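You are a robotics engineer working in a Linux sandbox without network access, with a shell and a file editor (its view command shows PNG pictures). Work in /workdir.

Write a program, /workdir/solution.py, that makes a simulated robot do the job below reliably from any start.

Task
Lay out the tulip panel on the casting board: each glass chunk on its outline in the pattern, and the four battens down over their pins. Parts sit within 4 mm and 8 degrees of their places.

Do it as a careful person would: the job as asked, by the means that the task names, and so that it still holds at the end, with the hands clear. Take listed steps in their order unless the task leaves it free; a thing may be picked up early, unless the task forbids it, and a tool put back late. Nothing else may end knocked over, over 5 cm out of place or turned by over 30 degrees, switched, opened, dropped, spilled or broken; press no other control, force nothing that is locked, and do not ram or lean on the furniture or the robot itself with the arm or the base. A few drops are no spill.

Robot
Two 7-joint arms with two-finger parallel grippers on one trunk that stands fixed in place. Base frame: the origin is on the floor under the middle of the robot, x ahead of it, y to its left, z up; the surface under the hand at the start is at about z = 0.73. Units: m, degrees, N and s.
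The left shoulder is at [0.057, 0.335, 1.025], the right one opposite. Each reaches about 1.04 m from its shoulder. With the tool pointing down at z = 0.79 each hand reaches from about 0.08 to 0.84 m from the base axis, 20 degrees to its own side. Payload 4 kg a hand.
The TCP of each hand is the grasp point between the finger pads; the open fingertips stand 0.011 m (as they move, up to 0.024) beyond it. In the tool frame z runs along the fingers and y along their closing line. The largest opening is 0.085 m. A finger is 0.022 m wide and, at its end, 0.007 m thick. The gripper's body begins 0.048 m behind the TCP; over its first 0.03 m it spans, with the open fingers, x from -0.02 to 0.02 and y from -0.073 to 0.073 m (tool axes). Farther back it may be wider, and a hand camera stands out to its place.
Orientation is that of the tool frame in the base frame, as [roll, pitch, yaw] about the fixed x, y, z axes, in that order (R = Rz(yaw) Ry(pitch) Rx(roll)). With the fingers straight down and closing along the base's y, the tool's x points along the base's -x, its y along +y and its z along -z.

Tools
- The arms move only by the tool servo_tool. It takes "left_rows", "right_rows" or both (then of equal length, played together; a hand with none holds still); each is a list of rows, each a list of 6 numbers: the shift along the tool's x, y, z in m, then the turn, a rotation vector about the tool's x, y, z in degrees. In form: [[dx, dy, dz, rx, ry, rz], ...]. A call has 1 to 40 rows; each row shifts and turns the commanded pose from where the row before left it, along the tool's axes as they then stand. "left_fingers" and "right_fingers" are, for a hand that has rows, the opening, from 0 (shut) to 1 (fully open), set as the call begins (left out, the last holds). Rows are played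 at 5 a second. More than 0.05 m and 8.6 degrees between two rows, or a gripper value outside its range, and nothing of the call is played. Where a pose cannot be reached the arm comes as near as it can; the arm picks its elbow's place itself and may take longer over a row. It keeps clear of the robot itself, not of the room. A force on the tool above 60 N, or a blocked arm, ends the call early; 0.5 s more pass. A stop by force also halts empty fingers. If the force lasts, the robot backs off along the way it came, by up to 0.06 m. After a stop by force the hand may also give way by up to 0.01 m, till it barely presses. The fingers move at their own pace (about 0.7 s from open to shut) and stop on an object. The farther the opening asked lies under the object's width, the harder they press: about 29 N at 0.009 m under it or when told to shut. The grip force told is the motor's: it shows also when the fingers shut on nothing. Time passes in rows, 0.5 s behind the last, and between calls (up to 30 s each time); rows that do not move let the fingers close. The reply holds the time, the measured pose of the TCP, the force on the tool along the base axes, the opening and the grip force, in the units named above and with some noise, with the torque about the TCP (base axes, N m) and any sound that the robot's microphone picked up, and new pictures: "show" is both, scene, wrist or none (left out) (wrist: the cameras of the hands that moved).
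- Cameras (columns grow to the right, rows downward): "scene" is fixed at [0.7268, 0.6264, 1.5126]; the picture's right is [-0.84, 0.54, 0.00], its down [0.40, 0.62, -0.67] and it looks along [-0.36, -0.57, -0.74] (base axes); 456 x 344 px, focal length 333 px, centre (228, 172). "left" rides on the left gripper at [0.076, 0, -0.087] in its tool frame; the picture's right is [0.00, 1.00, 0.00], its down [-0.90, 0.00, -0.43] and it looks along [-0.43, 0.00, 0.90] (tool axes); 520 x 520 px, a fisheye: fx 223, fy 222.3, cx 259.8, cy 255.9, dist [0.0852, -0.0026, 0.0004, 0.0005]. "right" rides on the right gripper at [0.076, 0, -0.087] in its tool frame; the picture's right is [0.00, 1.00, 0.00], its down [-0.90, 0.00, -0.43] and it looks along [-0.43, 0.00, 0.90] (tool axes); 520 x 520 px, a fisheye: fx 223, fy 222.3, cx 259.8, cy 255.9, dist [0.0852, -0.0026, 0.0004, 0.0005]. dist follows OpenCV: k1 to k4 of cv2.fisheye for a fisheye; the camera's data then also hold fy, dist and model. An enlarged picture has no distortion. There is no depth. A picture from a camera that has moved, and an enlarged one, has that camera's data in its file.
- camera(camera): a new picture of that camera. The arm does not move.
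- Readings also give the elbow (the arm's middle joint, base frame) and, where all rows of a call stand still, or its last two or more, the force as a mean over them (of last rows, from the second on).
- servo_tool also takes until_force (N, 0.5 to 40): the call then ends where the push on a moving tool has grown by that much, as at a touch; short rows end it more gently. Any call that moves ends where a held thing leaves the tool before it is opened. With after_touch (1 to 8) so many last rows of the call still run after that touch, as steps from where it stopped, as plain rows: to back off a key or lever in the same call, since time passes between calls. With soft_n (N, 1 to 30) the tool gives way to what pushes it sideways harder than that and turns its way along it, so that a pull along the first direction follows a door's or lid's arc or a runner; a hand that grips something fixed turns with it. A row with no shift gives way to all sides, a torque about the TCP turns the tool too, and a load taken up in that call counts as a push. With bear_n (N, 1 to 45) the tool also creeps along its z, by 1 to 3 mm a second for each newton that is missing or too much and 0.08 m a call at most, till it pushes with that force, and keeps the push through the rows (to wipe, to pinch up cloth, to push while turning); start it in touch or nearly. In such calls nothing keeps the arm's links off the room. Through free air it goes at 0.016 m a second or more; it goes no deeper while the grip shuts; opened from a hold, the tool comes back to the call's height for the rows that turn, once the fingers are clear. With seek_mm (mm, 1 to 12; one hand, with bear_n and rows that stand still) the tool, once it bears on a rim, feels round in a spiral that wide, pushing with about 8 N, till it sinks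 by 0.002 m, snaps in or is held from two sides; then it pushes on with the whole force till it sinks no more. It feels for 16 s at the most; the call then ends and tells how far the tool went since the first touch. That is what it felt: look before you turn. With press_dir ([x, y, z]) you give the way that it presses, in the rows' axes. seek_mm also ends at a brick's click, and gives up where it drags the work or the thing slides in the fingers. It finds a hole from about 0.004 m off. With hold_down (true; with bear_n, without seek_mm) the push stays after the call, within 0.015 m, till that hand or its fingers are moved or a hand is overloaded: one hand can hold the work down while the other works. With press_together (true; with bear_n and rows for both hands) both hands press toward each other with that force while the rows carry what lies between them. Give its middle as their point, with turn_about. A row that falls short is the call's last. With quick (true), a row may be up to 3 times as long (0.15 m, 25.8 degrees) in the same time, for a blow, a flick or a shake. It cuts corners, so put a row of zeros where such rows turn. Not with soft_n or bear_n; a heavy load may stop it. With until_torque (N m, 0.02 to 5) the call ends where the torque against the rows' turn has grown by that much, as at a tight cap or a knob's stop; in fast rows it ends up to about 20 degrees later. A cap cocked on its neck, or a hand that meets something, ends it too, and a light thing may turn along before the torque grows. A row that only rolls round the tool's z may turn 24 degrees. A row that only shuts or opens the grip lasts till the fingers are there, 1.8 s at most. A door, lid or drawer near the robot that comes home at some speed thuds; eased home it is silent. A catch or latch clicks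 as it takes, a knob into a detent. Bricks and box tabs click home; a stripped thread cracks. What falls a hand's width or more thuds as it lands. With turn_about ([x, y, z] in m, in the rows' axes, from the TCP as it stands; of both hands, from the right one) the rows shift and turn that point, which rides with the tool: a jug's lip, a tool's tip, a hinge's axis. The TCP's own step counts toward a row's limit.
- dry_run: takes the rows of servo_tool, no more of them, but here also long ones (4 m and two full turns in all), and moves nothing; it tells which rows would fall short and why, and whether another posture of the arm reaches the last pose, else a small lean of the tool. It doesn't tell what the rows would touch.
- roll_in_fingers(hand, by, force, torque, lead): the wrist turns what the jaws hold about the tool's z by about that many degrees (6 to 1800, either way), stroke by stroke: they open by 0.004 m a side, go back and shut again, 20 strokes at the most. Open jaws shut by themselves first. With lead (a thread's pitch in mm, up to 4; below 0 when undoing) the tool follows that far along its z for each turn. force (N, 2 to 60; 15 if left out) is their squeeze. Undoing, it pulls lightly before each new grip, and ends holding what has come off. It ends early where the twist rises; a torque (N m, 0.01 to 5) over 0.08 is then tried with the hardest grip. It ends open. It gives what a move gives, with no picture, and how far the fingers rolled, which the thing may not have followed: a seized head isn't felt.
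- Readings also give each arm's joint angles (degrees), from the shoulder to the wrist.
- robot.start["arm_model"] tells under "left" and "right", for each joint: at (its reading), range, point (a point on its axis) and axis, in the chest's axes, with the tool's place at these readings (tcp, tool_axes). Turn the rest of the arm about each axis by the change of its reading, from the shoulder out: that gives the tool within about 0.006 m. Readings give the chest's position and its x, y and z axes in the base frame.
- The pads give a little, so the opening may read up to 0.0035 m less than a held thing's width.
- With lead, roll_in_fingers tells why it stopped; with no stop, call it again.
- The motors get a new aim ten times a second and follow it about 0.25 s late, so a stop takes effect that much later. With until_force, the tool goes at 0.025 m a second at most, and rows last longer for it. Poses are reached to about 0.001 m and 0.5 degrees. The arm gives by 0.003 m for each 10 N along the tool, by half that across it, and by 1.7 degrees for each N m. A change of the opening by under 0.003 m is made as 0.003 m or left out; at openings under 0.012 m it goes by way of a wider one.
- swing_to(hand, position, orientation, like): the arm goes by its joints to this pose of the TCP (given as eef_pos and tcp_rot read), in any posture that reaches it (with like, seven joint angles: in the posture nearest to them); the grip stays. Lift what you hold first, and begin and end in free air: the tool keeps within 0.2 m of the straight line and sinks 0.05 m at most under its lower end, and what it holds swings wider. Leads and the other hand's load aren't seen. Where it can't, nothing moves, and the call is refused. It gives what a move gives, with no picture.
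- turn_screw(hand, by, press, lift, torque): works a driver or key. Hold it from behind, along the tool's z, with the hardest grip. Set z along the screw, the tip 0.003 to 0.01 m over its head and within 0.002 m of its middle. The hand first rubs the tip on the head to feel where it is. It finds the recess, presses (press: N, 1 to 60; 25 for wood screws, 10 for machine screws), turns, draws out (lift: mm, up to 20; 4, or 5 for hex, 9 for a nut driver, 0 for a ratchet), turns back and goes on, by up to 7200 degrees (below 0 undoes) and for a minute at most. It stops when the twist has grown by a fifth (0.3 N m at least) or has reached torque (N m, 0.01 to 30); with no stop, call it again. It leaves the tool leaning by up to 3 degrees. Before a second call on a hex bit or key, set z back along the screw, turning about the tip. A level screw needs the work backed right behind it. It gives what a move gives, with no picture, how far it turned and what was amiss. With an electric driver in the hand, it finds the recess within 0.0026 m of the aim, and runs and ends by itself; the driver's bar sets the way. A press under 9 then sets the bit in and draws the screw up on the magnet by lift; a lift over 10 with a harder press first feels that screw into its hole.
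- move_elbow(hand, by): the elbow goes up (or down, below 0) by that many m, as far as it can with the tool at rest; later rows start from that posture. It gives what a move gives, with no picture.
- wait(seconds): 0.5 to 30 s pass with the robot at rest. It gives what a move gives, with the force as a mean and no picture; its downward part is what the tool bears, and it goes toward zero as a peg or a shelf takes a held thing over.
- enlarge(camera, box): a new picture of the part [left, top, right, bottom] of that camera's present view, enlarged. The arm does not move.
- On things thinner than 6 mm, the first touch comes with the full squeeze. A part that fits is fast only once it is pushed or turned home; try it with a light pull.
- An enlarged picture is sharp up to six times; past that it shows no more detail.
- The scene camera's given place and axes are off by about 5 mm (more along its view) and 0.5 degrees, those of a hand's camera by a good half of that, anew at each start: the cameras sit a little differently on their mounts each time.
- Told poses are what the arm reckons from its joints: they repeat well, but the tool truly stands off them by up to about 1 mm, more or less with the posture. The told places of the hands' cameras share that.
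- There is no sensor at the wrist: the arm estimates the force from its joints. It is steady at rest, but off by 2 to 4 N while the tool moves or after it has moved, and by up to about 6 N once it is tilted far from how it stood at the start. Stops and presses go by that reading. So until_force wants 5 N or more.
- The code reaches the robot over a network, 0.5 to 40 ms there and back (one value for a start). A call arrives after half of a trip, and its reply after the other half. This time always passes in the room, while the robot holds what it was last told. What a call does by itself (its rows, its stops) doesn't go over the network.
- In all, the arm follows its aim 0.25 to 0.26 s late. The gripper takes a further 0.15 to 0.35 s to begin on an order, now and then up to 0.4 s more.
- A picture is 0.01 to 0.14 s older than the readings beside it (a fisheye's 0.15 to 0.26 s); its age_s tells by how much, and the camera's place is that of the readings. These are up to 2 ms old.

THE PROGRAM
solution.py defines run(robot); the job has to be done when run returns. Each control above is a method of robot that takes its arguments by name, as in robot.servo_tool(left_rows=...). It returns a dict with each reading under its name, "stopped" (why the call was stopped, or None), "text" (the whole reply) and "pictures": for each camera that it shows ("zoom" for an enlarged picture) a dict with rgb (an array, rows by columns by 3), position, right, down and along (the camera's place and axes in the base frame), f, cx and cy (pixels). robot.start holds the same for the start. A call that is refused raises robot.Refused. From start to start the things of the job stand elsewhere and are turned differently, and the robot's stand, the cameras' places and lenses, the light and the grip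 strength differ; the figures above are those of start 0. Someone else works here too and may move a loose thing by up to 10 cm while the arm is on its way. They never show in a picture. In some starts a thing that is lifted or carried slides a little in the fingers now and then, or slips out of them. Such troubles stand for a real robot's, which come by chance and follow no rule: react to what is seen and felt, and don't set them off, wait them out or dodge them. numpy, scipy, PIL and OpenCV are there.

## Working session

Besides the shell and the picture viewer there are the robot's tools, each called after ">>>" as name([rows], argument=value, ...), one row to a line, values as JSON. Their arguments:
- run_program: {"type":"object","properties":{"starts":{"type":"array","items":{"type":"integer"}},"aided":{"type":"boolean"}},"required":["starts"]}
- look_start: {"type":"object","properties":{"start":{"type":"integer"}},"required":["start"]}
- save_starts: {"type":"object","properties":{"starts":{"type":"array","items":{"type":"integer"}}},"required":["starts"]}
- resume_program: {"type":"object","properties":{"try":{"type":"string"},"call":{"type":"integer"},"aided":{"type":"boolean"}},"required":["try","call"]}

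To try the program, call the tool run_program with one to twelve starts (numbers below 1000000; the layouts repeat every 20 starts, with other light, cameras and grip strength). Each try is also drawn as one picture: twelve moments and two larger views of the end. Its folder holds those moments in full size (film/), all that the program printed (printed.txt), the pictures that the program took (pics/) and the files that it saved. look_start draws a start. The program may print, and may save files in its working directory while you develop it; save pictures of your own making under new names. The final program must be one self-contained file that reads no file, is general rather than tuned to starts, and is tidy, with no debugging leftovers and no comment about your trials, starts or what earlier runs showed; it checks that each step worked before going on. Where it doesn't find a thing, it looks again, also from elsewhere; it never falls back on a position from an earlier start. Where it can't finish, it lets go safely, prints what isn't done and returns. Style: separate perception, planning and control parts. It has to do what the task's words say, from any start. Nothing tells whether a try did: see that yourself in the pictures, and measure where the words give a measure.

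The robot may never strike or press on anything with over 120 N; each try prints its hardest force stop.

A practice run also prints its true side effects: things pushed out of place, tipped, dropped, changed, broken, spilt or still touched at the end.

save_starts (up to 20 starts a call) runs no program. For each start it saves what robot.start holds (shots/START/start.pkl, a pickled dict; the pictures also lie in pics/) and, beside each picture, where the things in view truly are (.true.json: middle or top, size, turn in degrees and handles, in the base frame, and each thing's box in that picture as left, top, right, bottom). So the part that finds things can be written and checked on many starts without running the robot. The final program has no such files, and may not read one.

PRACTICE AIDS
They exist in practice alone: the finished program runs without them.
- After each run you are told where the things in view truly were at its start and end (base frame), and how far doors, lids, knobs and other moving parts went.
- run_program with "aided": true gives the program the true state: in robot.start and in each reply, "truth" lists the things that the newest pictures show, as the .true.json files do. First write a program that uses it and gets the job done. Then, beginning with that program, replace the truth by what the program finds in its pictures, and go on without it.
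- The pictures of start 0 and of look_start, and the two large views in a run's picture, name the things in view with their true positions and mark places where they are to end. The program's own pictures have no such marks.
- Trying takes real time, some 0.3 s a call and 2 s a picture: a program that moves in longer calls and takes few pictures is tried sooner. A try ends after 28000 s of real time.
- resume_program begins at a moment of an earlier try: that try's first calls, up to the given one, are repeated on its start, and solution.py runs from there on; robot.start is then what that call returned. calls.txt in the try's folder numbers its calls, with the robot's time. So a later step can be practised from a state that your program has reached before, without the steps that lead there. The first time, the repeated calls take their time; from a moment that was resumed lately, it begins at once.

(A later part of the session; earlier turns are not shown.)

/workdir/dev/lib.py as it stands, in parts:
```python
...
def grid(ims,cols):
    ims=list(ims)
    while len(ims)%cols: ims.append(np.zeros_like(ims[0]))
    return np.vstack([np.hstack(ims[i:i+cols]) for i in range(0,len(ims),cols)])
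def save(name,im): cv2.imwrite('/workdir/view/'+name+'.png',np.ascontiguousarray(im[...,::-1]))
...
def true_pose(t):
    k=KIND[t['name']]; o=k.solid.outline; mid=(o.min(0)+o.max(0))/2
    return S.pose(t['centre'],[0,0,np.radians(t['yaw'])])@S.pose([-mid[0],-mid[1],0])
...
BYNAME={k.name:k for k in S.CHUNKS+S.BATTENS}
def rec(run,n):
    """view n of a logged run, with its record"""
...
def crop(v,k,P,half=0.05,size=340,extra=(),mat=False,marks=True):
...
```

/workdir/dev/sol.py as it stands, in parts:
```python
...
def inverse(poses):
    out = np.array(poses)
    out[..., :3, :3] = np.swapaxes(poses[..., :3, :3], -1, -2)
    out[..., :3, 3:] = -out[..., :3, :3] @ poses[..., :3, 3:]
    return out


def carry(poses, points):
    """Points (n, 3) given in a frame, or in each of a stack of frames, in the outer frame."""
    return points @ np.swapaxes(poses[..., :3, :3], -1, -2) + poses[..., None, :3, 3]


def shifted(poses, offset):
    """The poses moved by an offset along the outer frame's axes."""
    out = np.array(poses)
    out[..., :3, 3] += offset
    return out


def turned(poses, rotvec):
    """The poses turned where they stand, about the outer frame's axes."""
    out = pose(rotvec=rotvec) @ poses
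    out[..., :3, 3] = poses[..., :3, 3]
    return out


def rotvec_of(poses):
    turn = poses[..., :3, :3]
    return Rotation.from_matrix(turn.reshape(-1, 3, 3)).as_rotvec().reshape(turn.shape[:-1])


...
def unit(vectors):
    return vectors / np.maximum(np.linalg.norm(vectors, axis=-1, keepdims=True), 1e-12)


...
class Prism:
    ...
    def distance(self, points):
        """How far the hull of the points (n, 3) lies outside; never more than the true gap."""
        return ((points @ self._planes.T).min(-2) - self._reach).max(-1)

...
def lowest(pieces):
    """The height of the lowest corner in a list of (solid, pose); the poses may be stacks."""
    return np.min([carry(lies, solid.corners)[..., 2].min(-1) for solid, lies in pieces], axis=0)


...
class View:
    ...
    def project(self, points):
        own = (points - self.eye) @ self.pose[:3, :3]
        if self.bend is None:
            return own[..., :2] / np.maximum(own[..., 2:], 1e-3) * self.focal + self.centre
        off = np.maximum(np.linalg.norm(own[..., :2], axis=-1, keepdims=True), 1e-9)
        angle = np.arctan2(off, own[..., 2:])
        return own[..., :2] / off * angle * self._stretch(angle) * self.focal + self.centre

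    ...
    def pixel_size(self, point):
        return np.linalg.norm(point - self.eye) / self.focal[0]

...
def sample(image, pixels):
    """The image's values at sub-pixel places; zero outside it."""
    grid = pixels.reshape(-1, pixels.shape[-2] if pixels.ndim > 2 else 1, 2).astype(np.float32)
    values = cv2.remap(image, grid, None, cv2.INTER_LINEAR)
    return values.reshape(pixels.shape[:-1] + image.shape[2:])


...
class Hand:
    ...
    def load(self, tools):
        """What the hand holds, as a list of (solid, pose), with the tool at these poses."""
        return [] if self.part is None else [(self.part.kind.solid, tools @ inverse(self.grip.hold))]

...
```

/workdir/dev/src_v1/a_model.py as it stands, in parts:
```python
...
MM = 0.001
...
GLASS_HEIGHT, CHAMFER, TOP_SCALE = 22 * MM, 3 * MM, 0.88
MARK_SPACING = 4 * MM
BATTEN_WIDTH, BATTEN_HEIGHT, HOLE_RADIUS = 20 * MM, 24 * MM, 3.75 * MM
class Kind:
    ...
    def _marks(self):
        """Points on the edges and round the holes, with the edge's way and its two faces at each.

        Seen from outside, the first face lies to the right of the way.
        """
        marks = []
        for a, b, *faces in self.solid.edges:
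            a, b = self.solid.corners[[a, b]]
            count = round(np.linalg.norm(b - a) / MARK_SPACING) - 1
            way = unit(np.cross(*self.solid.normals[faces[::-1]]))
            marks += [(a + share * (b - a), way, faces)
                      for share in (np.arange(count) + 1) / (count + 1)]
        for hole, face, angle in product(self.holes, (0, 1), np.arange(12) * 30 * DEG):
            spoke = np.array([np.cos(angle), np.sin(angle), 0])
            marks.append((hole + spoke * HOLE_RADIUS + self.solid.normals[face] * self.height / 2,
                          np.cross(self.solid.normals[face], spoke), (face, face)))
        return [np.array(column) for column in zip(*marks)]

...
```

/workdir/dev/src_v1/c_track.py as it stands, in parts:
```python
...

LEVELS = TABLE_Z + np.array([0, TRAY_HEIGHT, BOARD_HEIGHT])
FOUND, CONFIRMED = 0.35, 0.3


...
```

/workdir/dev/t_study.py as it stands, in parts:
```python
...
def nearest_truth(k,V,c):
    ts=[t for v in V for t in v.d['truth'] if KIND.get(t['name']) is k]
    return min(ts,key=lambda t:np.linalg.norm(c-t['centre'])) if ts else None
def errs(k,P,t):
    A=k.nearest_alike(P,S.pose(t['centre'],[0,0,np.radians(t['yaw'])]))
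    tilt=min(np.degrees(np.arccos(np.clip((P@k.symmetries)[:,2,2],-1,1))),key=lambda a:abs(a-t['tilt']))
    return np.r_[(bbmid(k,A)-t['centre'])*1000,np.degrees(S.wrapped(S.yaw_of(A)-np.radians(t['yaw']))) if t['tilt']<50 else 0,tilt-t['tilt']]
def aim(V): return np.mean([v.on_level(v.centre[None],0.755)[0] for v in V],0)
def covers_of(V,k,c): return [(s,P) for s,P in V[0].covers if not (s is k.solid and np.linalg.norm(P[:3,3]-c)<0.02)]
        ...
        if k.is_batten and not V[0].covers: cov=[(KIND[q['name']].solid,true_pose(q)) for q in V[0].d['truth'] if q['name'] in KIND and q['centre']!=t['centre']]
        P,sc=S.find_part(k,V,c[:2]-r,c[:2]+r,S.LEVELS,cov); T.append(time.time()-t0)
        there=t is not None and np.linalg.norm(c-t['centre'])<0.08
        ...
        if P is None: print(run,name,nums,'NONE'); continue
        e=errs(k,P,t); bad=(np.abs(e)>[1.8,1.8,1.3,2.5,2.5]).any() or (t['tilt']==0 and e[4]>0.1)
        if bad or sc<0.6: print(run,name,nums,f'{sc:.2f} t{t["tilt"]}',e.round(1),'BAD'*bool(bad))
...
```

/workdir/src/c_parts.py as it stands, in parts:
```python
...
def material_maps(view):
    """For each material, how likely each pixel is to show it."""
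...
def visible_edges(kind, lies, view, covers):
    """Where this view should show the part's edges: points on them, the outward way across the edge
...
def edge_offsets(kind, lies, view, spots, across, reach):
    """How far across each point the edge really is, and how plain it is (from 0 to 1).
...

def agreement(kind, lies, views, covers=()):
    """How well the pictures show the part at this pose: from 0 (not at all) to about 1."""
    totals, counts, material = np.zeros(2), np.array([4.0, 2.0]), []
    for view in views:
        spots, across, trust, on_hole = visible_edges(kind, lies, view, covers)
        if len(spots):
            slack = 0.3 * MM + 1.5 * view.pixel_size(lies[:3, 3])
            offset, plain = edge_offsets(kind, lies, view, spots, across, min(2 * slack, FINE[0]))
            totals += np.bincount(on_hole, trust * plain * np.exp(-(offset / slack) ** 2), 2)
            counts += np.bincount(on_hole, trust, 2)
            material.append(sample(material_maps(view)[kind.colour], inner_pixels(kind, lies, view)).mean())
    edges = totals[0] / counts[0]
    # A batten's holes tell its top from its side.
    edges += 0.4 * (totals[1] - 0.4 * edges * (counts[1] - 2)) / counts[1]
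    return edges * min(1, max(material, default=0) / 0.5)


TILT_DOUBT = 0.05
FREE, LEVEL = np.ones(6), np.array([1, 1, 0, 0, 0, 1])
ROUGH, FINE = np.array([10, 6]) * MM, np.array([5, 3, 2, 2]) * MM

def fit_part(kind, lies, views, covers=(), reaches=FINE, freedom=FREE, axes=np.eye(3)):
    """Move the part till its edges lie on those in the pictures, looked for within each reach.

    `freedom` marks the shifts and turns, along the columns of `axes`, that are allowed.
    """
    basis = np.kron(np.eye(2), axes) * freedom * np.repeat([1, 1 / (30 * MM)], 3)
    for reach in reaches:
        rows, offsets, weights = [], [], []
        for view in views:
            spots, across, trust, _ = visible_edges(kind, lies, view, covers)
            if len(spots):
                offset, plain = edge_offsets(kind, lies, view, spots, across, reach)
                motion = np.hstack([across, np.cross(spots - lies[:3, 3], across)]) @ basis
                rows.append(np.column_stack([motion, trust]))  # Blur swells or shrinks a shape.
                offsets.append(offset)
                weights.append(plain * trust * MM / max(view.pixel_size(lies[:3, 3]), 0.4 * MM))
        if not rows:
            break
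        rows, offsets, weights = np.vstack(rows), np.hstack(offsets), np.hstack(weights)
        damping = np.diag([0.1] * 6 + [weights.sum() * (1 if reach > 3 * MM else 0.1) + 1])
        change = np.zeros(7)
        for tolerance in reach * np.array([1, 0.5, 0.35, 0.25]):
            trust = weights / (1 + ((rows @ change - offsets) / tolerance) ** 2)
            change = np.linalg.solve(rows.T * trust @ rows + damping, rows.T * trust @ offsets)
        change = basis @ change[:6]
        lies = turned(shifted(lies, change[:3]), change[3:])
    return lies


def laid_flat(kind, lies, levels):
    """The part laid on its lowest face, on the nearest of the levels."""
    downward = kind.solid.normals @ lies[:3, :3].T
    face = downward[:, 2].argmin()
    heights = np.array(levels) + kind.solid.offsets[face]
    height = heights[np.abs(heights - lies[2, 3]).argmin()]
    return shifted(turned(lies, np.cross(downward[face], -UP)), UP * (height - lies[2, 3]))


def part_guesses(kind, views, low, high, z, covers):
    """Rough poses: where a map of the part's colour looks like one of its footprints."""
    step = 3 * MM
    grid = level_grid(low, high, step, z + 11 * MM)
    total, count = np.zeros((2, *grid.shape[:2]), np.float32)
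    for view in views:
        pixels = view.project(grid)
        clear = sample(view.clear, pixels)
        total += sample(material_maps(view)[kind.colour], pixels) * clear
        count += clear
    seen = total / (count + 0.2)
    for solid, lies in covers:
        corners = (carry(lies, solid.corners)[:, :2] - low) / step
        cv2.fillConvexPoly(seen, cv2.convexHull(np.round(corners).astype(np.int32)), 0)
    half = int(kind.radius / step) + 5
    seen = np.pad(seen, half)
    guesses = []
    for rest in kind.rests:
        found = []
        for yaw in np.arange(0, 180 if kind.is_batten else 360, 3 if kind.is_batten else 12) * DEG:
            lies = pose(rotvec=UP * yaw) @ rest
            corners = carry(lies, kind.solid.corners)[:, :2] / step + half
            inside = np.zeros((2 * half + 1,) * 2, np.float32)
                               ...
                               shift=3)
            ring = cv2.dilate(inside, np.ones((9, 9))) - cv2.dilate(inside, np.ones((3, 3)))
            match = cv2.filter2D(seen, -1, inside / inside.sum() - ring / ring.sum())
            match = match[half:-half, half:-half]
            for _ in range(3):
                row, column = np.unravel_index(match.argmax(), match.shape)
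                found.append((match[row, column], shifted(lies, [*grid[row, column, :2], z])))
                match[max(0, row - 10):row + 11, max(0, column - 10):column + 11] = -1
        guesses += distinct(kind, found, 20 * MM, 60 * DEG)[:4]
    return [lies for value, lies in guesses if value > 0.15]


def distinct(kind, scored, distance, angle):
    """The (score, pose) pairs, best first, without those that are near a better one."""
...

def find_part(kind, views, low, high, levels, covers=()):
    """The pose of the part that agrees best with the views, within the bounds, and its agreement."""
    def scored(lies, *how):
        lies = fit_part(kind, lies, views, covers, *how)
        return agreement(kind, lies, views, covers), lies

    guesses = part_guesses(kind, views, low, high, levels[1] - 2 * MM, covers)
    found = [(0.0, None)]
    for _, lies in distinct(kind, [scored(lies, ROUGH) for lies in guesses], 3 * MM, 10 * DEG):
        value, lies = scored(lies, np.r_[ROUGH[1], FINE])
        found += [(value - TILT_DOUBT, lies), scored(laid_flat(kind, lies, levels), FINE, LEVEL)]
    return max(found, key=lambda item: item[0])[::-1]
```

```bash
cd /workdir/dev; cat > t1.py <<'E'
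from t_study import *
for run in ('011_start0','011_start1','015_start45','015_start48','015_start50','015_start53','015_start55'):
  N=len(glob.glob(f'/workdir/runs/{run}/views/*'))
  for h in S.HANDS:
    V=[v for v in (rec(run,n) for n in range(1,min(N,130))) if v.d['hand']==h]
    T=np.array([v.d['tool'] for v in V]); C=np.array([v.told for v in V])
    A=np.vstack([np.hstack([t[:3,:3],np.eye(3)]) for t in T]); b=(C[:,:3,3]-T[:,:3,3]).ravel()
    A=np.vstack([A,[0,0,1,0,0,0]]); b=np.r_[b,-0.087]
    x=np.linalg.lstsq(A,b,rcond=None)[0]; r=(A@x-b)[:-1].reshape(-1,3)
    R=np.degrees(S.rotvec_of(C@S.inverse(T@S.CAMERA_ON_TOOL)))
    print(run,h,len(V),'mount',x[:3]*1000,'world',x[3:]*1000,'res',r.std(0)*1000,'rot',R.mean(0),R.std(0))
print(V[3].d['tool'],V[3].told)
E
python t1.py; cat ../start0/pics/000_left.json; python -c "
import pickle;r=pickle.load(open('/workdir/shots/1/start.pkl','rb'));print(r['left_eef_pos'],r['left_tcp_rot'],{k:v for k,v in r['pictures']['left'].items() if k!='rgb'})"
```

```text
011_start0 left 74 mount [ 76.33   0.01 -86.89] world [-0.88 -0.21 -0.42] res [0.14 0.19 0.15] rot [-0.01 -0.06  0.05] [0.05 0.05 0.04]
011_start0 right 55 mount [ 76.32   0.02 -86.97] world [0.28 0.3  0.41] res [0.16 0.14 0.15] rot [-0.02 -0.06  0.05] [0.05 0.05 0.03]
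011_start1 left 100 mount [ 76.32   0.02 -86.96] world [-1.2   0.16 -0.6 ] res [0.15 0.16 0.15] rot [-0.05 -0.06 -0.01] [0.05 0.05 0.03]
011_start1 right 29 mount [ 76.32  -0.02 -87.  ] world [0.53 0.23 0.64] res [0.16 0.11 0.16] rot [-0.04 -0.06 -0.01] [0.05 0.04 0.03]
015_start45 left 21 mount [ 76.34   0.01 -87.  ] world [-0.43  0.7  -0.6 ] res [0.16 0.11 0.14] rot [0.09 0.06 0.07] [0.05 0.03 0.03]
015_start45 right 10 mount [ 76.27  -0.02 -87.  ] world [ 0.42 -0.11  0.39] res [0.14 0.2  0.13] rot [0.11 0.05 0.06] [0.06 0.04 0.02]
015_start48 left 19 mount [ 76.37   0.01 -86.99] world [ 1.15 -0.15 -0.67] res [0.22 0.17 0.21] rot [0.08 0.06 0.04] [0.05 0.05 0.03]
015_start48 right 8 mount [ 76.24   0.   -87.  ] world [-0.59 -0.27  0.66] res [0.14 0.18 0.23] rot [0.09 0.04 0.04] [0.07 0.05 0.04]
015_start50 left 21 mount [ 76.36  -0.01 -86.93] world [-0.12  0.7  -0.45] res [0.17 0.14 0.15] rot [0.04 0.05 0.06] [0.05 0.06 0.03]
015_start50 right 12 mount [ 76.27  -0.02 -87.  ] world [ 0.28 -0.23  0.26] res [0.19 0.11 0.14] rot [0.02 0.05 0.08] [0.07 0.03 0.03]
015_start53 left 23 mount [ 76.35  -0.08 -87.02] world [-0.94  0.26 -0.61] res [0.16 0.15 0.17] rot [0.11 0.04 0.04] [0.05 0.05 0.03]
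015_start53 right 10 mount [ 76.17   0.01 -87.  ] world [0.52 0.22 0.43] res [0.12 0.11 0.24] rot [0.11 0.05 0.02] [0.06 0.03 0.02]
015_start55 left 21 mount [ 76.31   0.06 -87.01] world [ 0.78 -0.57 -0.57] res [0.13 0.18 0.12] rot [ 0.06 -0.05  0.04] [0.05 0.04 0.03]
015_start55 right 8 mount [ 76.25  -0.09 -87.  ] world [-0.41  0.03  0.37] res [0.15 0.17 0.11] rot [ 0.06 -0.06  0.04] [0.05 0.06 0.02]
[[-0.71 -0.7   0.01  0.43]
 [-0.7   0.71 -0.   -0.09]
 [-0.01 -0.01 -1.    0.88]
 [ 0.    0.    0.    1.  ]] [[-0.71  0.64  0.31  0.38]
 [ 0.71  0.64  0.3  -0.14]
 [-0.    0.44 -0.9   0.96]
 [ 0.    0.    0.    1.  ]]
{"position": [0.3352, 0.2022, 1.1657], "right": [0.0008, 1.0, 0.0014], "down": [0.9019, -0.0014, 0.4319], "along": [0.4319, 0.0008, -0.9019], "f": 223.0, "cx": 259.8, "cy": 255.9, "fy": 222.3, "dist": [0.0852, -0.0026, 0.0004, 0.0005], "model": "fisheye", "age_s": 0.227}[0.4681, 0.4178, 1.0256] [180.0, 0.1, -180.0] {'position': array([0.3906, 0.418 , 1.1118]), 'right': array([ 1.0e-04,  1.0e+00, -1.3e-03]), 'down': array([9.017e-01, 6.000e-04, 4.324e-01]), 'along': array([ 0.4324, -0.0012, -0.9017]), 'f': 223.0, 'cx': 259.8, 'cy': 255.9, 'fy': 222.3, 'dist': array([ 0.0852, -0.0026,  0.0004,  0.0005]), 'model': 'fisheye', 'age_s': 0.221}
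```

```bash
cd /workdir; python - <<'E'
s=open('src/c_parts.py').read()
s=s.replace('''            slack = 0.3 * MM + 1.5 * view.pixel_size(lies[:3, 3])
            offset, plain = edge_offsets(kind, lies, view, spots, across, min(2 * slack, FINE[0]))
''','''            slack = 0.3 * MM + 1.2 * view.pixel_size(lies[:3, 3])
            offset, plain = edge_offsets(kind, lies, view, spots, across, 1.2 * MM + 1.5 * slack)
            pull = across.T * trust * plain  # A view as a whole may be off by a little.
            shift = np.linalg.solve(pull @ across + np.eye(3), pull @ offset)
            offset -= across @ unit(shift) * min(np.linalg.norm(shift), 1.2 * MM)
''')
a=s.index('def laid_flat'); b=s.index('def part_guesses')
s=s[:a]+'''def levels_under(lies, board):
    """The heights of the floors on which a part at this place may be lying."""
    own = carry(inverse(board), lies[None, :3, 3]) * (1, 1, 0)
    return LEVELS[2:] if BOARD.distance(own) < MM else LEVELS[:2]


def laid_flat(kind, lies, levels):
    """The part laid on its lowest face, on the nearest of the levels."""
    downward = kind.solid.normals @ lies[:3, :3].T
    face = downward[:, 2].argmin()
    heights = levels + kind.solid.offsets[face]
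    height = heights[np.abs(heights - lies[2, 3]).argmin()]
    return shifted(turned(lies, np.cross(downward[face], -UP)), UP * (height - lies[2, 3]))


def settle(kind, lies, views, covers):
    """The part's likeliest pose near a rough one, with its score: flat, or else propped up."""
    levels = levels_under(lies, views[0].board)
    free = fit_part(kind, lies, views, covers, np.r_[FINE[0], FINE])
    flat = fit_part(kind, laid_flat(kind, free, levels), views, covers, FINE, LEVEL)
    found = [(agreement(kind, flat, views, covers), flat)]
    lifts = (carry(free, kind.solid.corners) - carry(flat, kind.solid.corners))[:, 2]
    if np.ptp(lifts) > 6 * MM or np.abs(lifts.mean()) > 5 * MM:
        drop = min(levels - lowest([(kind.solid, free)]), key=abs)
        found.append((agreement(kind, free, views, covers) - RARITY * (1 + 2 * (abs(drop) > 4 * MM)),
                      shifted(free, UP * drop * (abs(drop) < 4 * MM))))
    score, lies = max(found, key=lambda item: item[0])
    return score - RARITY * ((lies @ kind.symmetries)[:, 2, 2].max() < 0.7), lies


'''+s[b:]
a=s.index('def find_part')
s=s[:a]+'''def find_part(kind, views, low, high, covers=()):
    """The part's likeliest pose within the bounds, with its score."""
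    rough = [fit_part(kind, lies, views, covers, ROUGH)
             for lies in part_guesses(kind, views, low, high, LEVELS[1] - 2 * MM, covers)]
    rough = [(colour_match(kind, lies, views, covers), lies) for lies in rough]
    found = [settle(kind, lies, views, covers) for _, lies in distinct(kind, rough, 3 * MM, 10 * DEG)]
    return max(found, key=lambda item: item[0], default=(0, None))
'''
s=s.replace('TILT_DOUBT = 0.05\n','LEVELS = TABLE_Z + np.array([0, TRAY_HEIGHT, BOARD_HEIGHT])\nRARITY = 0.05\n')
s=s.replace('''def agreement(''','''def colour_match(kind, lies, views, covers):
    """How much more of the part's material lies just within its edges than just outside them."""
    total, count = 0, 5
    for view in views:
        spots, across, trust, _ = visible_edges(kind, lies, view, covers)
        if len(spots):
            pixels = view.project(spots[:, None] + np.array([[-4], [-2], [2], [4]]) * MM * across[:, None])
            total += trust @ sample(material_maps(view)[kind.colour], pixels) @ (0.5, 0.5, -0.5, -0.5)
            count += trust.sum()
    return total / count


def agreement(''')
open('src/c_parts.py','w').write(s)
s=open('src/c_track.py').read()
s=s.replace('LEVELS = TABLE_Z + np.array([0, TRAY_HEIGHT, BOARD_HEIGHT])\n','')
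open('src/c_track.py','w').write(s)
s=open('dev/t_study.py').read()
s=s.replace("P,sc=S.find_part(k,V,c[:2]-r,c[:2]+r,S.LEVELS,cov)","sc,P=S.find_part(k,V,c[:2]-r,c[:2]+r,cov)").replace("[1.8,1.8,1.3,2.5,2.5]","[2.2,2.2,1.5,2.5,2.5]")
open('dev/t_study.py','w').write(s)
E
cd dev; python -c "import lib"; (python t_study.py 011_start1 > /tmp/a.txt & python t_study.py 011_start0 015_start4[58] 015_start5 > /tmp/b.txt; wait); cat /tmp/a.txt /tmp/b.txt
```

```text
011_start1 pink chunk [15, 16] 0.52 t0 [-1.1  0.4  0.   0.8  0. ] 
011_start1 yellow chunk [42, 43] 0.60 t0 [-0.6  0.2  0.  -7.2  0. ] BAD
011_start1 brown chunk [72, 73] ABSENT 0.16
011_start1 brown chunk [95, 96] ABSENT 0.17
011_start1 brown chunk [105, 106] ABSENT 0.12
011_start1 brown chunk [172, 173] ABSENT 0.14
011_start1 yellow chunk [179, 180] 0.54 t0 [0.3 0.1 0.  0.6 0. ] 
011_start1 brown chunk [209, 210] ABSENT 0.12
011_start1 long batten [259, 260] ABSENT 1.15
011_start1 long batten [288, 289] 0.35 t6 [-22.7 -34.9 -31.9  -2.   15.5] BAD
58 median [-0.41  0.09  0.    0.1   0.  ] mad [0.46 0.32 0.   0.31 0.  ] scores [0.35 0.65 0.79 1.08] time 2.92884623631835
011_start0 orange chunk [22, 23] 0.58 t0 [-0.7 -0.1  0.  -0.8  0. ] 
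011_start0 yellow chunk [37, 38] 0.53 t0 [-1.  -0.3  0.   0.5  0. ] 
011_start0 yellow chunk [40, 41] 0.54 t0 [-1.1  0.   0.  -1.9  0. ] 
011_start0 cream chunk [45, 46] 0.51 t0 [-0.7 -0.5 -0.  -0.7  0. ] 
011_start0 purple chunk [80, 81] 0.57 t11 [-1.  -0.2  0.1 -0.3 -0.3] 
011_start0 short batten [109, 110] 0.43 t0 [ 0.   1.2  1.4 -0.1 75.6] BAD
011_start0 short batten [112, 113] 0.42 t0 [ 0.8  1.1  1.4 -0.6 75.3] BAD
011_start0 yellow chunk [270, 271] 0.50 t0 [ 1.  -0.4  0.  -1.1  0.7] BAD
015_start45 yellow chunk [21, 22] 0.63 t0 [-0.8  1.4  0.  -3.3  0. ] BAD
015_start45 cream chunk [23, 24] 0.54 t0 [-0.9  1.4 -0.   0.2  0. ] 
015_start53 green chunk [15, 16] 0.73 t0 [-0.9  2.4 -0.   0.2  0. ] BAD
015_start53 yellow chunk [23, 24] 0.60 t0 [-0.8  1.6  0.  -3.5  0. ] BAD
015_start53 cream chunk [25, 26] 0.60 t0 [-0.9  1.9 -0.  -0.2  0. ] 
015_start55 yellow chunk [23, 24] 0.57 t0 [ 1.2  0.   0.  -2.3  0. ] 
81 median [-0.2   0.18  0.   -0.19  0.  ] mad [0.64 0.56 0.   0.33 0.  ] scores [0.42 0.57 0.73 1.02] time 2.733221940052362
```

```bash
cd /workdir/dev; cat > t2.py <<'E'
from t_study import *
ims=[]
for a in sys.argv[1:]:
    run,name,ns=a.split(':'); name=name.replace('_',' '); name+=' chunk'*(' ' not in name); k=BYNAME[name]
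    V=[rec(run,int(n)) for n in ns.split(',')]; c=aim(V); r=0.06+k.radius
    sc,P=S.find_part(k,V,c[:2]-r,c[:2]+r,covers_of(V,k,c)); print(a,round(sc,2))
    ims+=[crop(v,k,P,k.radius*1.2,370) for v in V]
save('a',grid(ims,4))
E
python t2.py 011_start1:yellow:42,43 011_start0:cream:45,46 011_start0:short_batten:109,110 011_start1:pink:15,16 011_start0:orange:22,23 011_start0:purple:80,81
```

```text
011_start1:yellow:42,43 0.6
011_start0:cream:45,46 0.51
011_start0:short_batten:109,110 0.43
011_start1:pink:15,16 0.52
011_start0:orange:22,23 0.58
011_start0:purple:80,81 0.57
```

View /workdir/view/a.png

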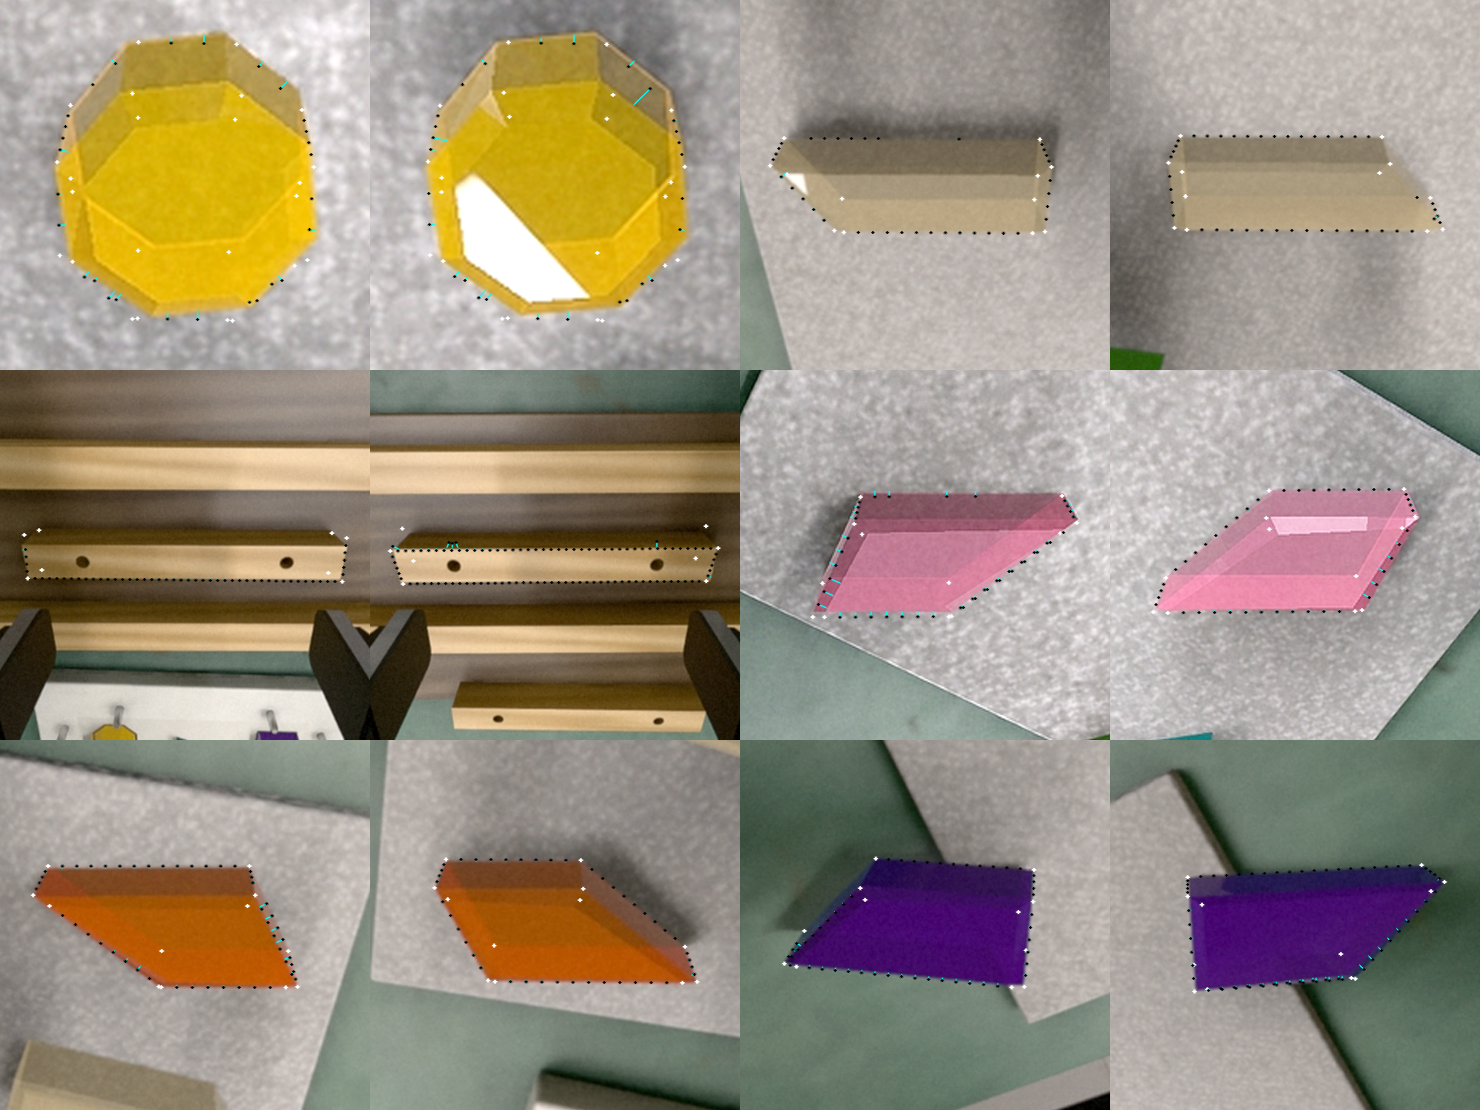

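```bash
cd /workdir; python - <<'E'
s=open('src/a_model.py').read()
s=s.replace('''            count = round(np.linalg.norm(b - a) / MARK_SPACING) - 1
''','''            count = min(round(np.linalg.norm(b - a) / MARK_SPACING), 24)
''').replace('''            marks += [(a + share * (b - a), way, faces)
                      for share in (np.arange(count) + 1) / (count + 1)]
''','''            marks += [(a + (i + 0.5) / count * (b - a), way, faces) for i in range(count)]
''').replace("MARK_SPACING = 4 * MM","MARK_SPACING = 3 * MM")
open('src/a_model.py','w').write(s)
s=open('src/c_parts.py').read()
s=s.replace("FREE, LEVEL = np.ones(6), np.array([1, 1, 0, 0, 0, 1])","FREE, UNTILTED, LEVEL = np.array([(1, 1, 1, 1, 1, 1), (1, 1, 1, 0, 0, 1), (1, 1, 0, 0, 0, 1)])")
s=s.replace('''    free = fit_part(kind, lies, views, covers, np.r_[FINE[0], FINE])
    flat = fit_part(kind, laid_flat(kind, free, levels), views, covers, FINE, LEVEL)
''','''    flat = fit_part(kind, laid_flat(kind, lies, levels), views, covers, FINE, LEVEL)
    free = fit_part(kind, lies, views, covers, np.r_[ROUGH, FINE[0], FINE])
''')
s=s.replace("rough = [fit_part(kind, lies, views, covers, ROUGH)","rough = [fit_part(kind, lies, views, covers, ROUGH, UNTILTED)")
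s=s.replace('''    found = [(agreement(kind, flat, views, covers), flat)]
    lifts = (carry(free, kind.solid.corners) - carry(flat, kind.solid.corners))[:, 2]
    if np.ptp(lifts) > 6 * MM or np.abs(lifts.mean()) > 5 * MM:
''','''    found = [(agreement(kind, flat, views, covers), flat)]
    flat = laid_flat(kind, free, levels)
    lifts = (carry(free, kind.solid.corners) - carry(flat, kind.solid.corners))[:, 2]
    if np.ptp(lifts) < 6 * MM and np.abs(lifts.mean()) < 5 * MM:
        flat = fit_part(kind, flat, views, covers, FINE[1:], LEVEL)
        found.append((agreement(kind, flat, views, covers), flat))
    else:
''')
open('src/c_parts.py','w').write(s)
E
cd dev; python -c "import lib"; (python t_study.py 011_start1 > /tmp/a.txt & python t_study.py 011_start0 015_start4[58] 015_start5 > /tmp/b.txt; wait); cat /tmp/a.txt /tmp/b.txt
```

```text
011_start1 pink chunk [15, 16] 0.57 t0 [-0.4  0.8 -0.  -0.1  0. ] 
011_start1 yellow chunk [42, 43] 0.66 t0 [-0.8  0.1  0.  -5.   0. ] BAD
011_start1 brown chunk [72, 73] ABSENT 0.09
011_start1 brown chunk [95, 96] ABSENT 0.16
011_start1 brown chunk [105, 106] ABSENT 0.14
011_start1 brown chunk [172, 173] ABSENT 0.11
011_start1 brown chunk [209, 210] ABSENT 0.11
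011_start1 long batten [259, 260] ABSENT 1.12
011_start1 long batten [288, 289] 0.37 t6 [-24.2  12.9 -31.9  -1.3  20.1] BAD
58 median [-0.39  0.1   0.    0.13  0.  ] mad [0.43 0.36 0.   0.24 0.  ] scores [0.37 0.7  0.81 1.07] time 2.7096590511500835
011_start0 yellow chunk [37, 38] 0.59 t0 [-1.  -0.3  0.   0.2  0. ] 
011_start0 yellow chunk [40, 41] 0.59 t0 [-1.1 -0.   0.  -1.3  0. ] 
011_start0 cream chunk [45, 46] 0.55 t0 [-0.7 -0.5  0.  -0.7  0. ] 
011_start0 purple chunk [80, 81] 0.60 t11 [-1.  -0.2  0.1 -0.3 -0.3] 
011_start0 short batten [109, 110] 0.40 t0 [ 0.1  1.2  1.3 -0.1 75.8] BAD
011_start0 short batten [112, 113] 0.39 t0 [ 1.   1.1  1.4 -0.6 75.2] BAD
011_start0 yellow chunk [270, 271] 0.53 t0 [ 0.4 -0.7  0.  -0.   0. ] 
015_start45 cream chunk [23, 24] 0.57 t0 [-0.9  1.4 -0.   0.   0. ] 
015_start53 green chunk [15, 16] 0.74 t0 [-0.9  2.3  0.   0.1  0. ] BAD
81 median [-0.2   0.2   0.   -0.16  0.  ] mad [0.64 0.56 0.   0.27 0.  ] scores [0.39 0.62 0.76 1.02] time 2.41787091302283
```

```bash
cd /workdir/dev; cat > t3.py <<'E'
from t_study import *
for a in sys.argv[1:]:
    run,name,ns=a.split(':'); name=name.replace('_',' '); name+=' chunk'*(' ' not in name); k=BYNAME[name]
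    V=[rec(run,int(n)) for n in ns.split(',')]; c=aim(V); r=0.06+k.radius; cov=covers_of(V,k,c); t=nearest_truth(k,V,c)
    P=true_pose(t); print(a,t['centre'],t['tilt'],'truth',S.agreement(k,P,V,cov),S.settle(k,P,V,cov)[0],errs(k,S.settle(k,P,V,cov)[1],t))
    for g in S.part_guesses(k,V,c[:2]-r,c[:2]+r,0.738,cov):
        R=S.fit_part(k,g,V,cov,S.ROUGH,S.UNTILTED); sc,Q=S.settle(k,R,V,cov)
        print('  ',errs(k,g,t).round(0),errs(k,R,t).round(0),round(S.colour_match(k,R,V,cov),2),errs(k,Q,t).round(0),round(sc,2))
E
python t3.py 011_start0:short_batten:109,110 011_start1:yellow:42,43 011_start1:long_batten:288,289; python t2.py 011_start1:long_batten:288,289 011_start1:long_batten:259,260
```

```text
011_start0:short_batten:109,110 [0.425, -0.321, 0.752] 0 truth 0.9915424340319337 0.9890489016192292 [0.11 0.29 0.   0.04 0.  ]
   [  13. -137.   -2.    2.    0.] [  14. -134.  -12.   -1.    0.] 0.0 [  14. -134.  -10.   -1.    0.] 0.0
   [ -20. -137.   -2.    2.    0.] [ -19. -132.  -11.   -1.    0.] -0.0 [ -18. -131.  -10.   -1.    0.] 0.03
   [  46. -137.   -2.    2.    0.] [  46. -133.   -9.   -1.    0.] -0.0 [  46. -134.  -10.   -4.    0.] 0.14
   [  67. -134.   -2.    8.    0.] [  67. -131.   -7.    0.    0.] -0.0 [  67. -132.  -10.   -2.    0.] 0.04
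   [  13. -134.   -4.    3.   90.] [  17. -132.   -9.   -2.   90.] 0.0 [  17. -132.  -12.   -2.   90.] -0.05
   [ -20. -134.   -4.    3.   90.] [ -20. -130.   -9.   -2.   90.] -0.0 [ -20. -131.  -12.    1.   90.] -0.02
   [-5.  1. -4. -3. 90.] [-1.  0. -0. -0. 90.] 0.51 [ 0.  1.  1. -0. 76.] 0.4
   [  46. -137.   -4.    6.   90.] [  51. -134.   -9.   -1.   90.] -0.0 [  51. -134.  -12.   -1.   90.] -0.03
011_start1:yellow:42,43 [0.483, 0.295, 0.751] 0 truth 0.6636963255725176 0.6656173356444121 [-0.77  0.11  0.   -4.53  0.  ]
   [  1.   0.  -2. -12.   0.] [-1.  0. -1. -9.  0.] 0.83 [-1.  0.  0. -5.  0.] 0.66
   [  1.   0.   3. -49.  90.] [ -1.   1.  -2. -55.  90.] 0.58 [ -2.   1.  -3. -42.  76.] 0.29
   [ 1.  0.  3. 11. 90.] [ 0.  1. -2.  7. 90.] 0.74 [ 0.  1. -5. -4. 90.] 0.32
   [-2.  0.  5.  5. 57.] [-1. -0. -2.  8. 57.] 0.68 [-1. -0. -3. 14. 57.] 0.48
   [ 1.  0.  5. 17. 57.] [-0.  1. -2. 14. 57.] 0.76 [-0.  1. -3. 15. 57.] 0.47
   [  1.   0.   5. -34.  57.] [ -0.   0.  -3. -32.  57.] 0.77 [ -0.   1.  -3. -24.  57.] 0.3
   [ -2.   0.   5. -22.  57.] [ -1.   0.  -3. -21.  57.] 0.77 [ -1.  -0.  -3. -19.  57.] 0.35
011_start1:long_batten:288,289 [0.399, -0.004, 0.773] 6 truth 0.17299296273180123 1.0411981278045346 [-0.82 -0.25  0.69 -0.11  0.06]
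   [-21. -42. -23.  -4.  -6.] [-18. -38. -30.  -4.  -6.] 0.22 [-21. -39. -32.  -4.   6.] 0.23
   [   6. -141.  -23.   89.   -6.] [   7. -145.  -20.  -82.   -6.] 0.12 [   7. -145.  -18.  -87.    6.] 0.11
   [-21.  12. -23.  -4.  -6.] [-19.   9. -31.  -4.  -6.] 0.26 [-24.  13. -32.  -1.  20.] 0.37
   [  57. -138.  -23.   89.   -6.] [  57. -137.  -24.   85.   -6.] 0.02 [  57. -139.  -21.   89.   -6.] 0.04
   [-18.  12. -25.  -6.  84.] [-14.   7. -24.  -4.  84.] 0.28 [ -9.   2. -15.  -4.  84.] 0.31
   [-18. -42. -25.  -3.  84.] [-18. -40. -30.  -4.  84.] 0.26 [-18. -31. -31.  -1.  82.] 0.27
   [  30. -138.  -25.   90.   84.] [  31. -141.  -22.  -87.   84.] 0.06 [  31. -145.  -23.  -90.   84.] 0.09
   [  78. -135.  -25.   90.   84.] [  80. -134.  -25.  -90.   84.] 0.04 [  78. -138.  -15.   89.   84.] 0.11
011_start1:long_batten:288,289 0.37
011_start1:long_batten:259,260 1.12
```

View /workdir/view/a.png

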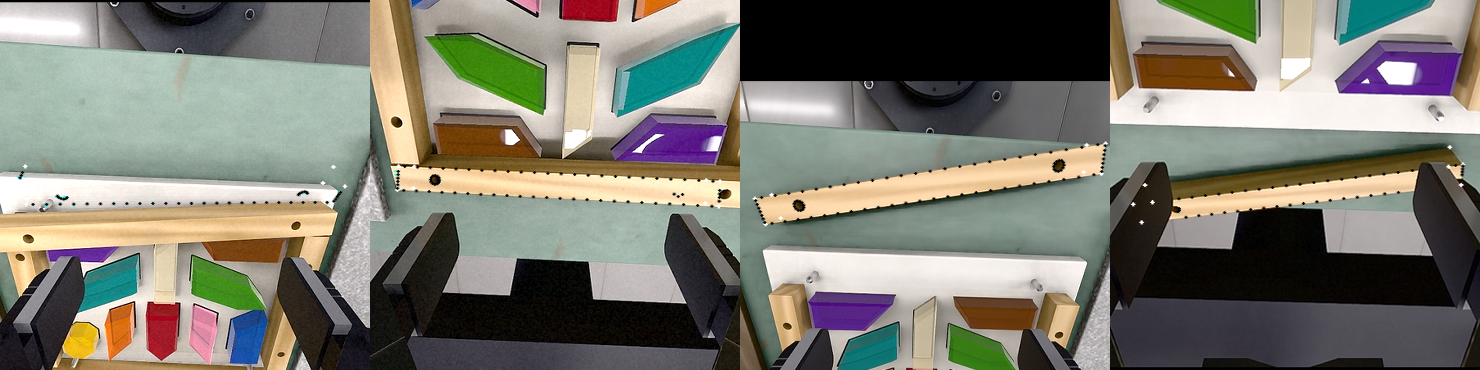

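```bash
cd /workdir/dev; python t2.py 011_start1:yellow:42,43 011_start0:yellow:37,38 011_start0:yellow:270,271 015_start53:yellow:23,24
```

```text
011_start1:yellow:42,43 0.66
011_start0:yellow:37,38 0.59
011_start0:yellow:270,271 0.53
015_start53:yellow:23,24 0.64
```

View /workdir/view/a.png

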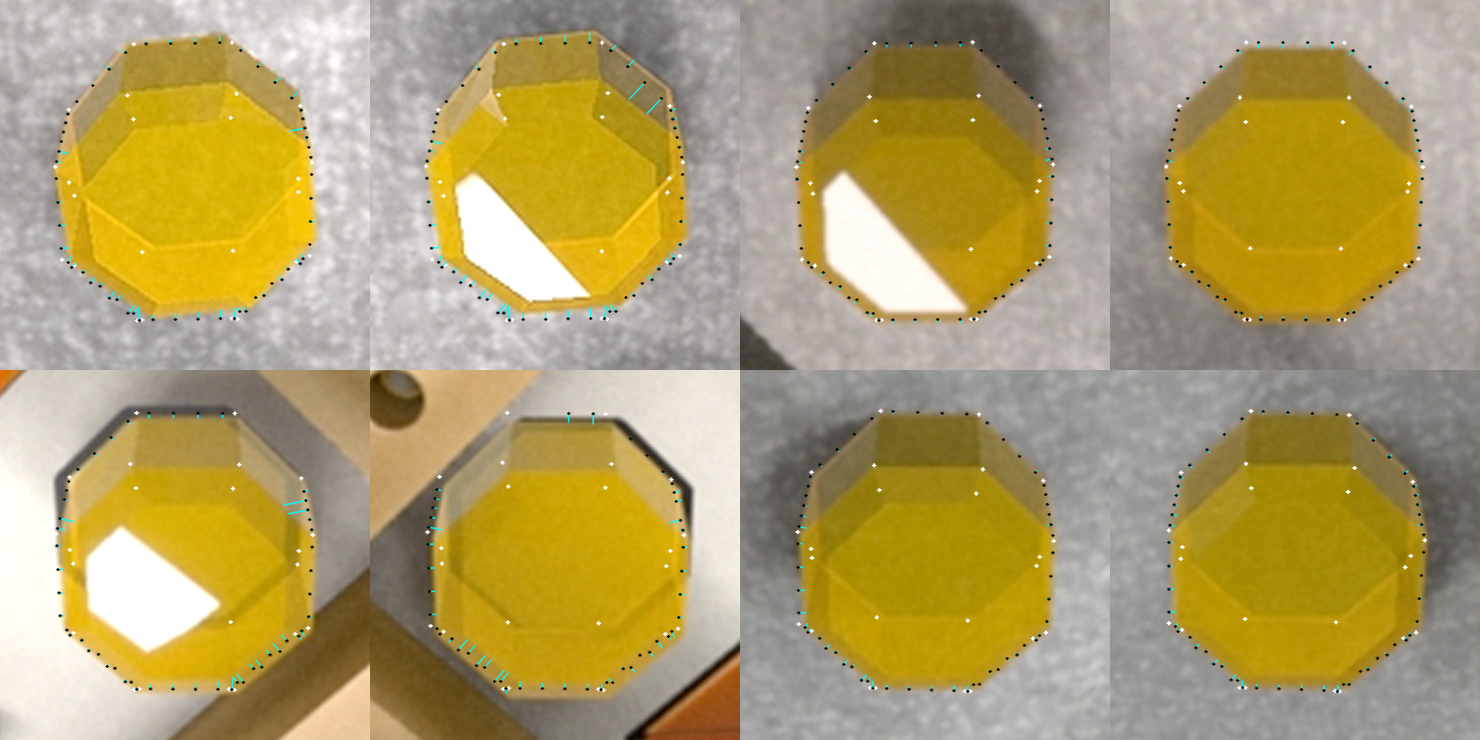

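```bash
cd /workdir; python - <<'E'
s=open('src/c_parts.py').read()
a=s.index('def fit_part'); b=s.index('def levels_under')
s=s[:a]+'''def fit_part(kind, lies, views, covers=(), reaches=FINE, freedom=FREE, axes=np.eye(3)):
    """Move the part till its edges lie on those in the pictures, looked for within each reach.

    `freedom` marks the shifts and turns, along the columns of `axes`, that are allowed. Besides,
    blur may swell or shrink the shape, and each view as a whole may be off by a little.
    """
    basis = np.kron(np.eye(2), axes) * freedom * np.repeat([1, 1 / kind.radius], 3)
    for reach in reaches:
        rows, offsets, weights = [], [], []
        for view, which in zip(views, np.eye(len(views))):
            spots, across, trust, _ = visible_edges(kind, lies, view, covers)
            if len(spots):
                offset, plain = edge_offsets(kind, lies, view, spots, across, reach)
                motion = np.hstack([across, np.cross(spots - lies[:3, 3], across)]) @ basis
                rows.append(np.column_stack([motion, trust, np.kron(which, across)]))
                offsets.append(offset)
                weights.append(plain * trust * MM / max(view.pixel_size(lies[:3, 3]), 0.4 * MM))
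        if not rows:
            break
        rows, offsets, weights = np.vstack(rows), np.hstack(offsets), np.hstack(weights)
        firmness = weights.sum() * (1 if reach > 3 * MM else 0.05) + 1
        damping = np.diag([0.05] * 6 + [firmness] * (rows.shape[1] - 6))
        change = np.zeros(rows.shape[1])
        for tolerance in reach * np.array([1, 0.5, 0.35, 0.25]):
            pull = rows.T * weights / (1 + ((rows @ change - offsets) / tolerance) ** 2)
            change = np.linalg.solve(pull @ rows + damping, pull @ offsets)
        change = basis @ change[:6]
        lies = turned(shifted(lies, change[:3]), change[3:])
    return lies


'''+s[b:]
s=s.replace("seen = total / (count + 0.2)","seen = total / (count + 0.7)").replace("if value > 0.15]","if value > 0.1]")
s=s.replace('''        cv2.fillConvexPoly(seen, cv2.convexHull(np.round(corners).astype(np.int32)), 0)
''','''        hull = cv2.convexHull(np.round(corners).astype(np.int32))
        cv2.polylines(cv2.fillConvexPoly(seen, hull, 0), [hull], True, 0, 3)
''')
s=s.replace("guesses += distinct(kind, found, 20 * MM, 60 * DEG)[:4]","guesses += distinct(kind, found, 20 * MM, 60 * DEG)")
a=s.index('def find_part')
s=s[:a]+'''def find_part(kind, views, low, high, covers=()):
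    """The part's likeliest pose within the bounds, with its score; it may lie on other parts."""
    found = [(0, None)]
    for floor in LEVELS[1] - 2 * MM, LEVELS[2] + 14 * MM:
        if max(score for score, _ in found) < PLAINLY_THERE:
            rough = [fit_part(kind, lies, views, covers, ROUGH, UNTILTED)
                     for lies in part_guesses(kind, views, low, high, floor, covers)]
            rough = [(colour_match(kind, lies, views, covers), lies) for lies in rough]
            found += [settle(kind, lies, views, covers)
                      for match, lies in distinct(kind, rough, 3 * MM, 10 * DEG) if match > 0.15]
    return max(found, key=lambda item: item[0])
'''
s=s.replace("RARITY = 0.05\n","PLAINLY_THERE, THERE, RARITY = 0.55, 0.38, 0.05\n")
open('src/c_parts.py','w').write(s)
E
cd dev; python -c "import lib"; (python t_study.py 011_start1 > /tmp/a.txt & python t_study.py 011_start0 015_start4[58] 015_start5 > /tmp/b.txt; wait); cat /tmp/a.txt /tmp/b.txt
```

```text
011_start1 brown chunk [72, 73] ABSENT 0.00
011_start1 brown chunk [95, 96] ABSENT 0.00
011_start1 brown chunk [105, 106] ABSENT 0.00
011_start1 brown chunk [172, 173] ABSENT 0.00
011_start1 brown chunk [209, 210] ABSENT 0.00
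011_start1 long batten [259, 260] ABSENT 1.11
58 median [-0.34 -0.01  0.    0.07  0.  ] mad [0.43 0.29 0.   0.21 0.  ] scores [0.63 0.75 0.84 1.07] time 2.3985313326120377
011_start0 yellow chunk [37, 38] 0.59 t0 [-1.  -0.3  0.  -0.2  0. ] 
011_start0 yellow chunk [40, 41] 0.59 t0 [-1.1 -0.   0.  -0.3  0. ] 
011_start0 cream chunk [45, 46] 0.56 t0 [-0.8 -0.5  0.  -0.7  0. ] 
011_start0 purple chunk [80, 81] 0.59 t11 [-1.  -0.3 -0.  -0.3 -0.5] 
011_start0 yellow chunk [270, 271] 0.53 t0 [ 0.3 -0.7  0.   0.6  0. ] 
015_start45 cream chunk [23, 24] 0.57 t0 [-0.9  1.4  0.   0.   0. ] 
015_start53 green chunk [15, 16] 0.74 t0 [-1.   2.2 -0.  -0.1  0. ] BAD
81 median [-0.2   0.19  0.   -0.16  0.  ] mad [0.67 0.54 0.   0.22 0.  ] scores [0.53 0.65 0.76 1.02] time 2.1157121305112487
```

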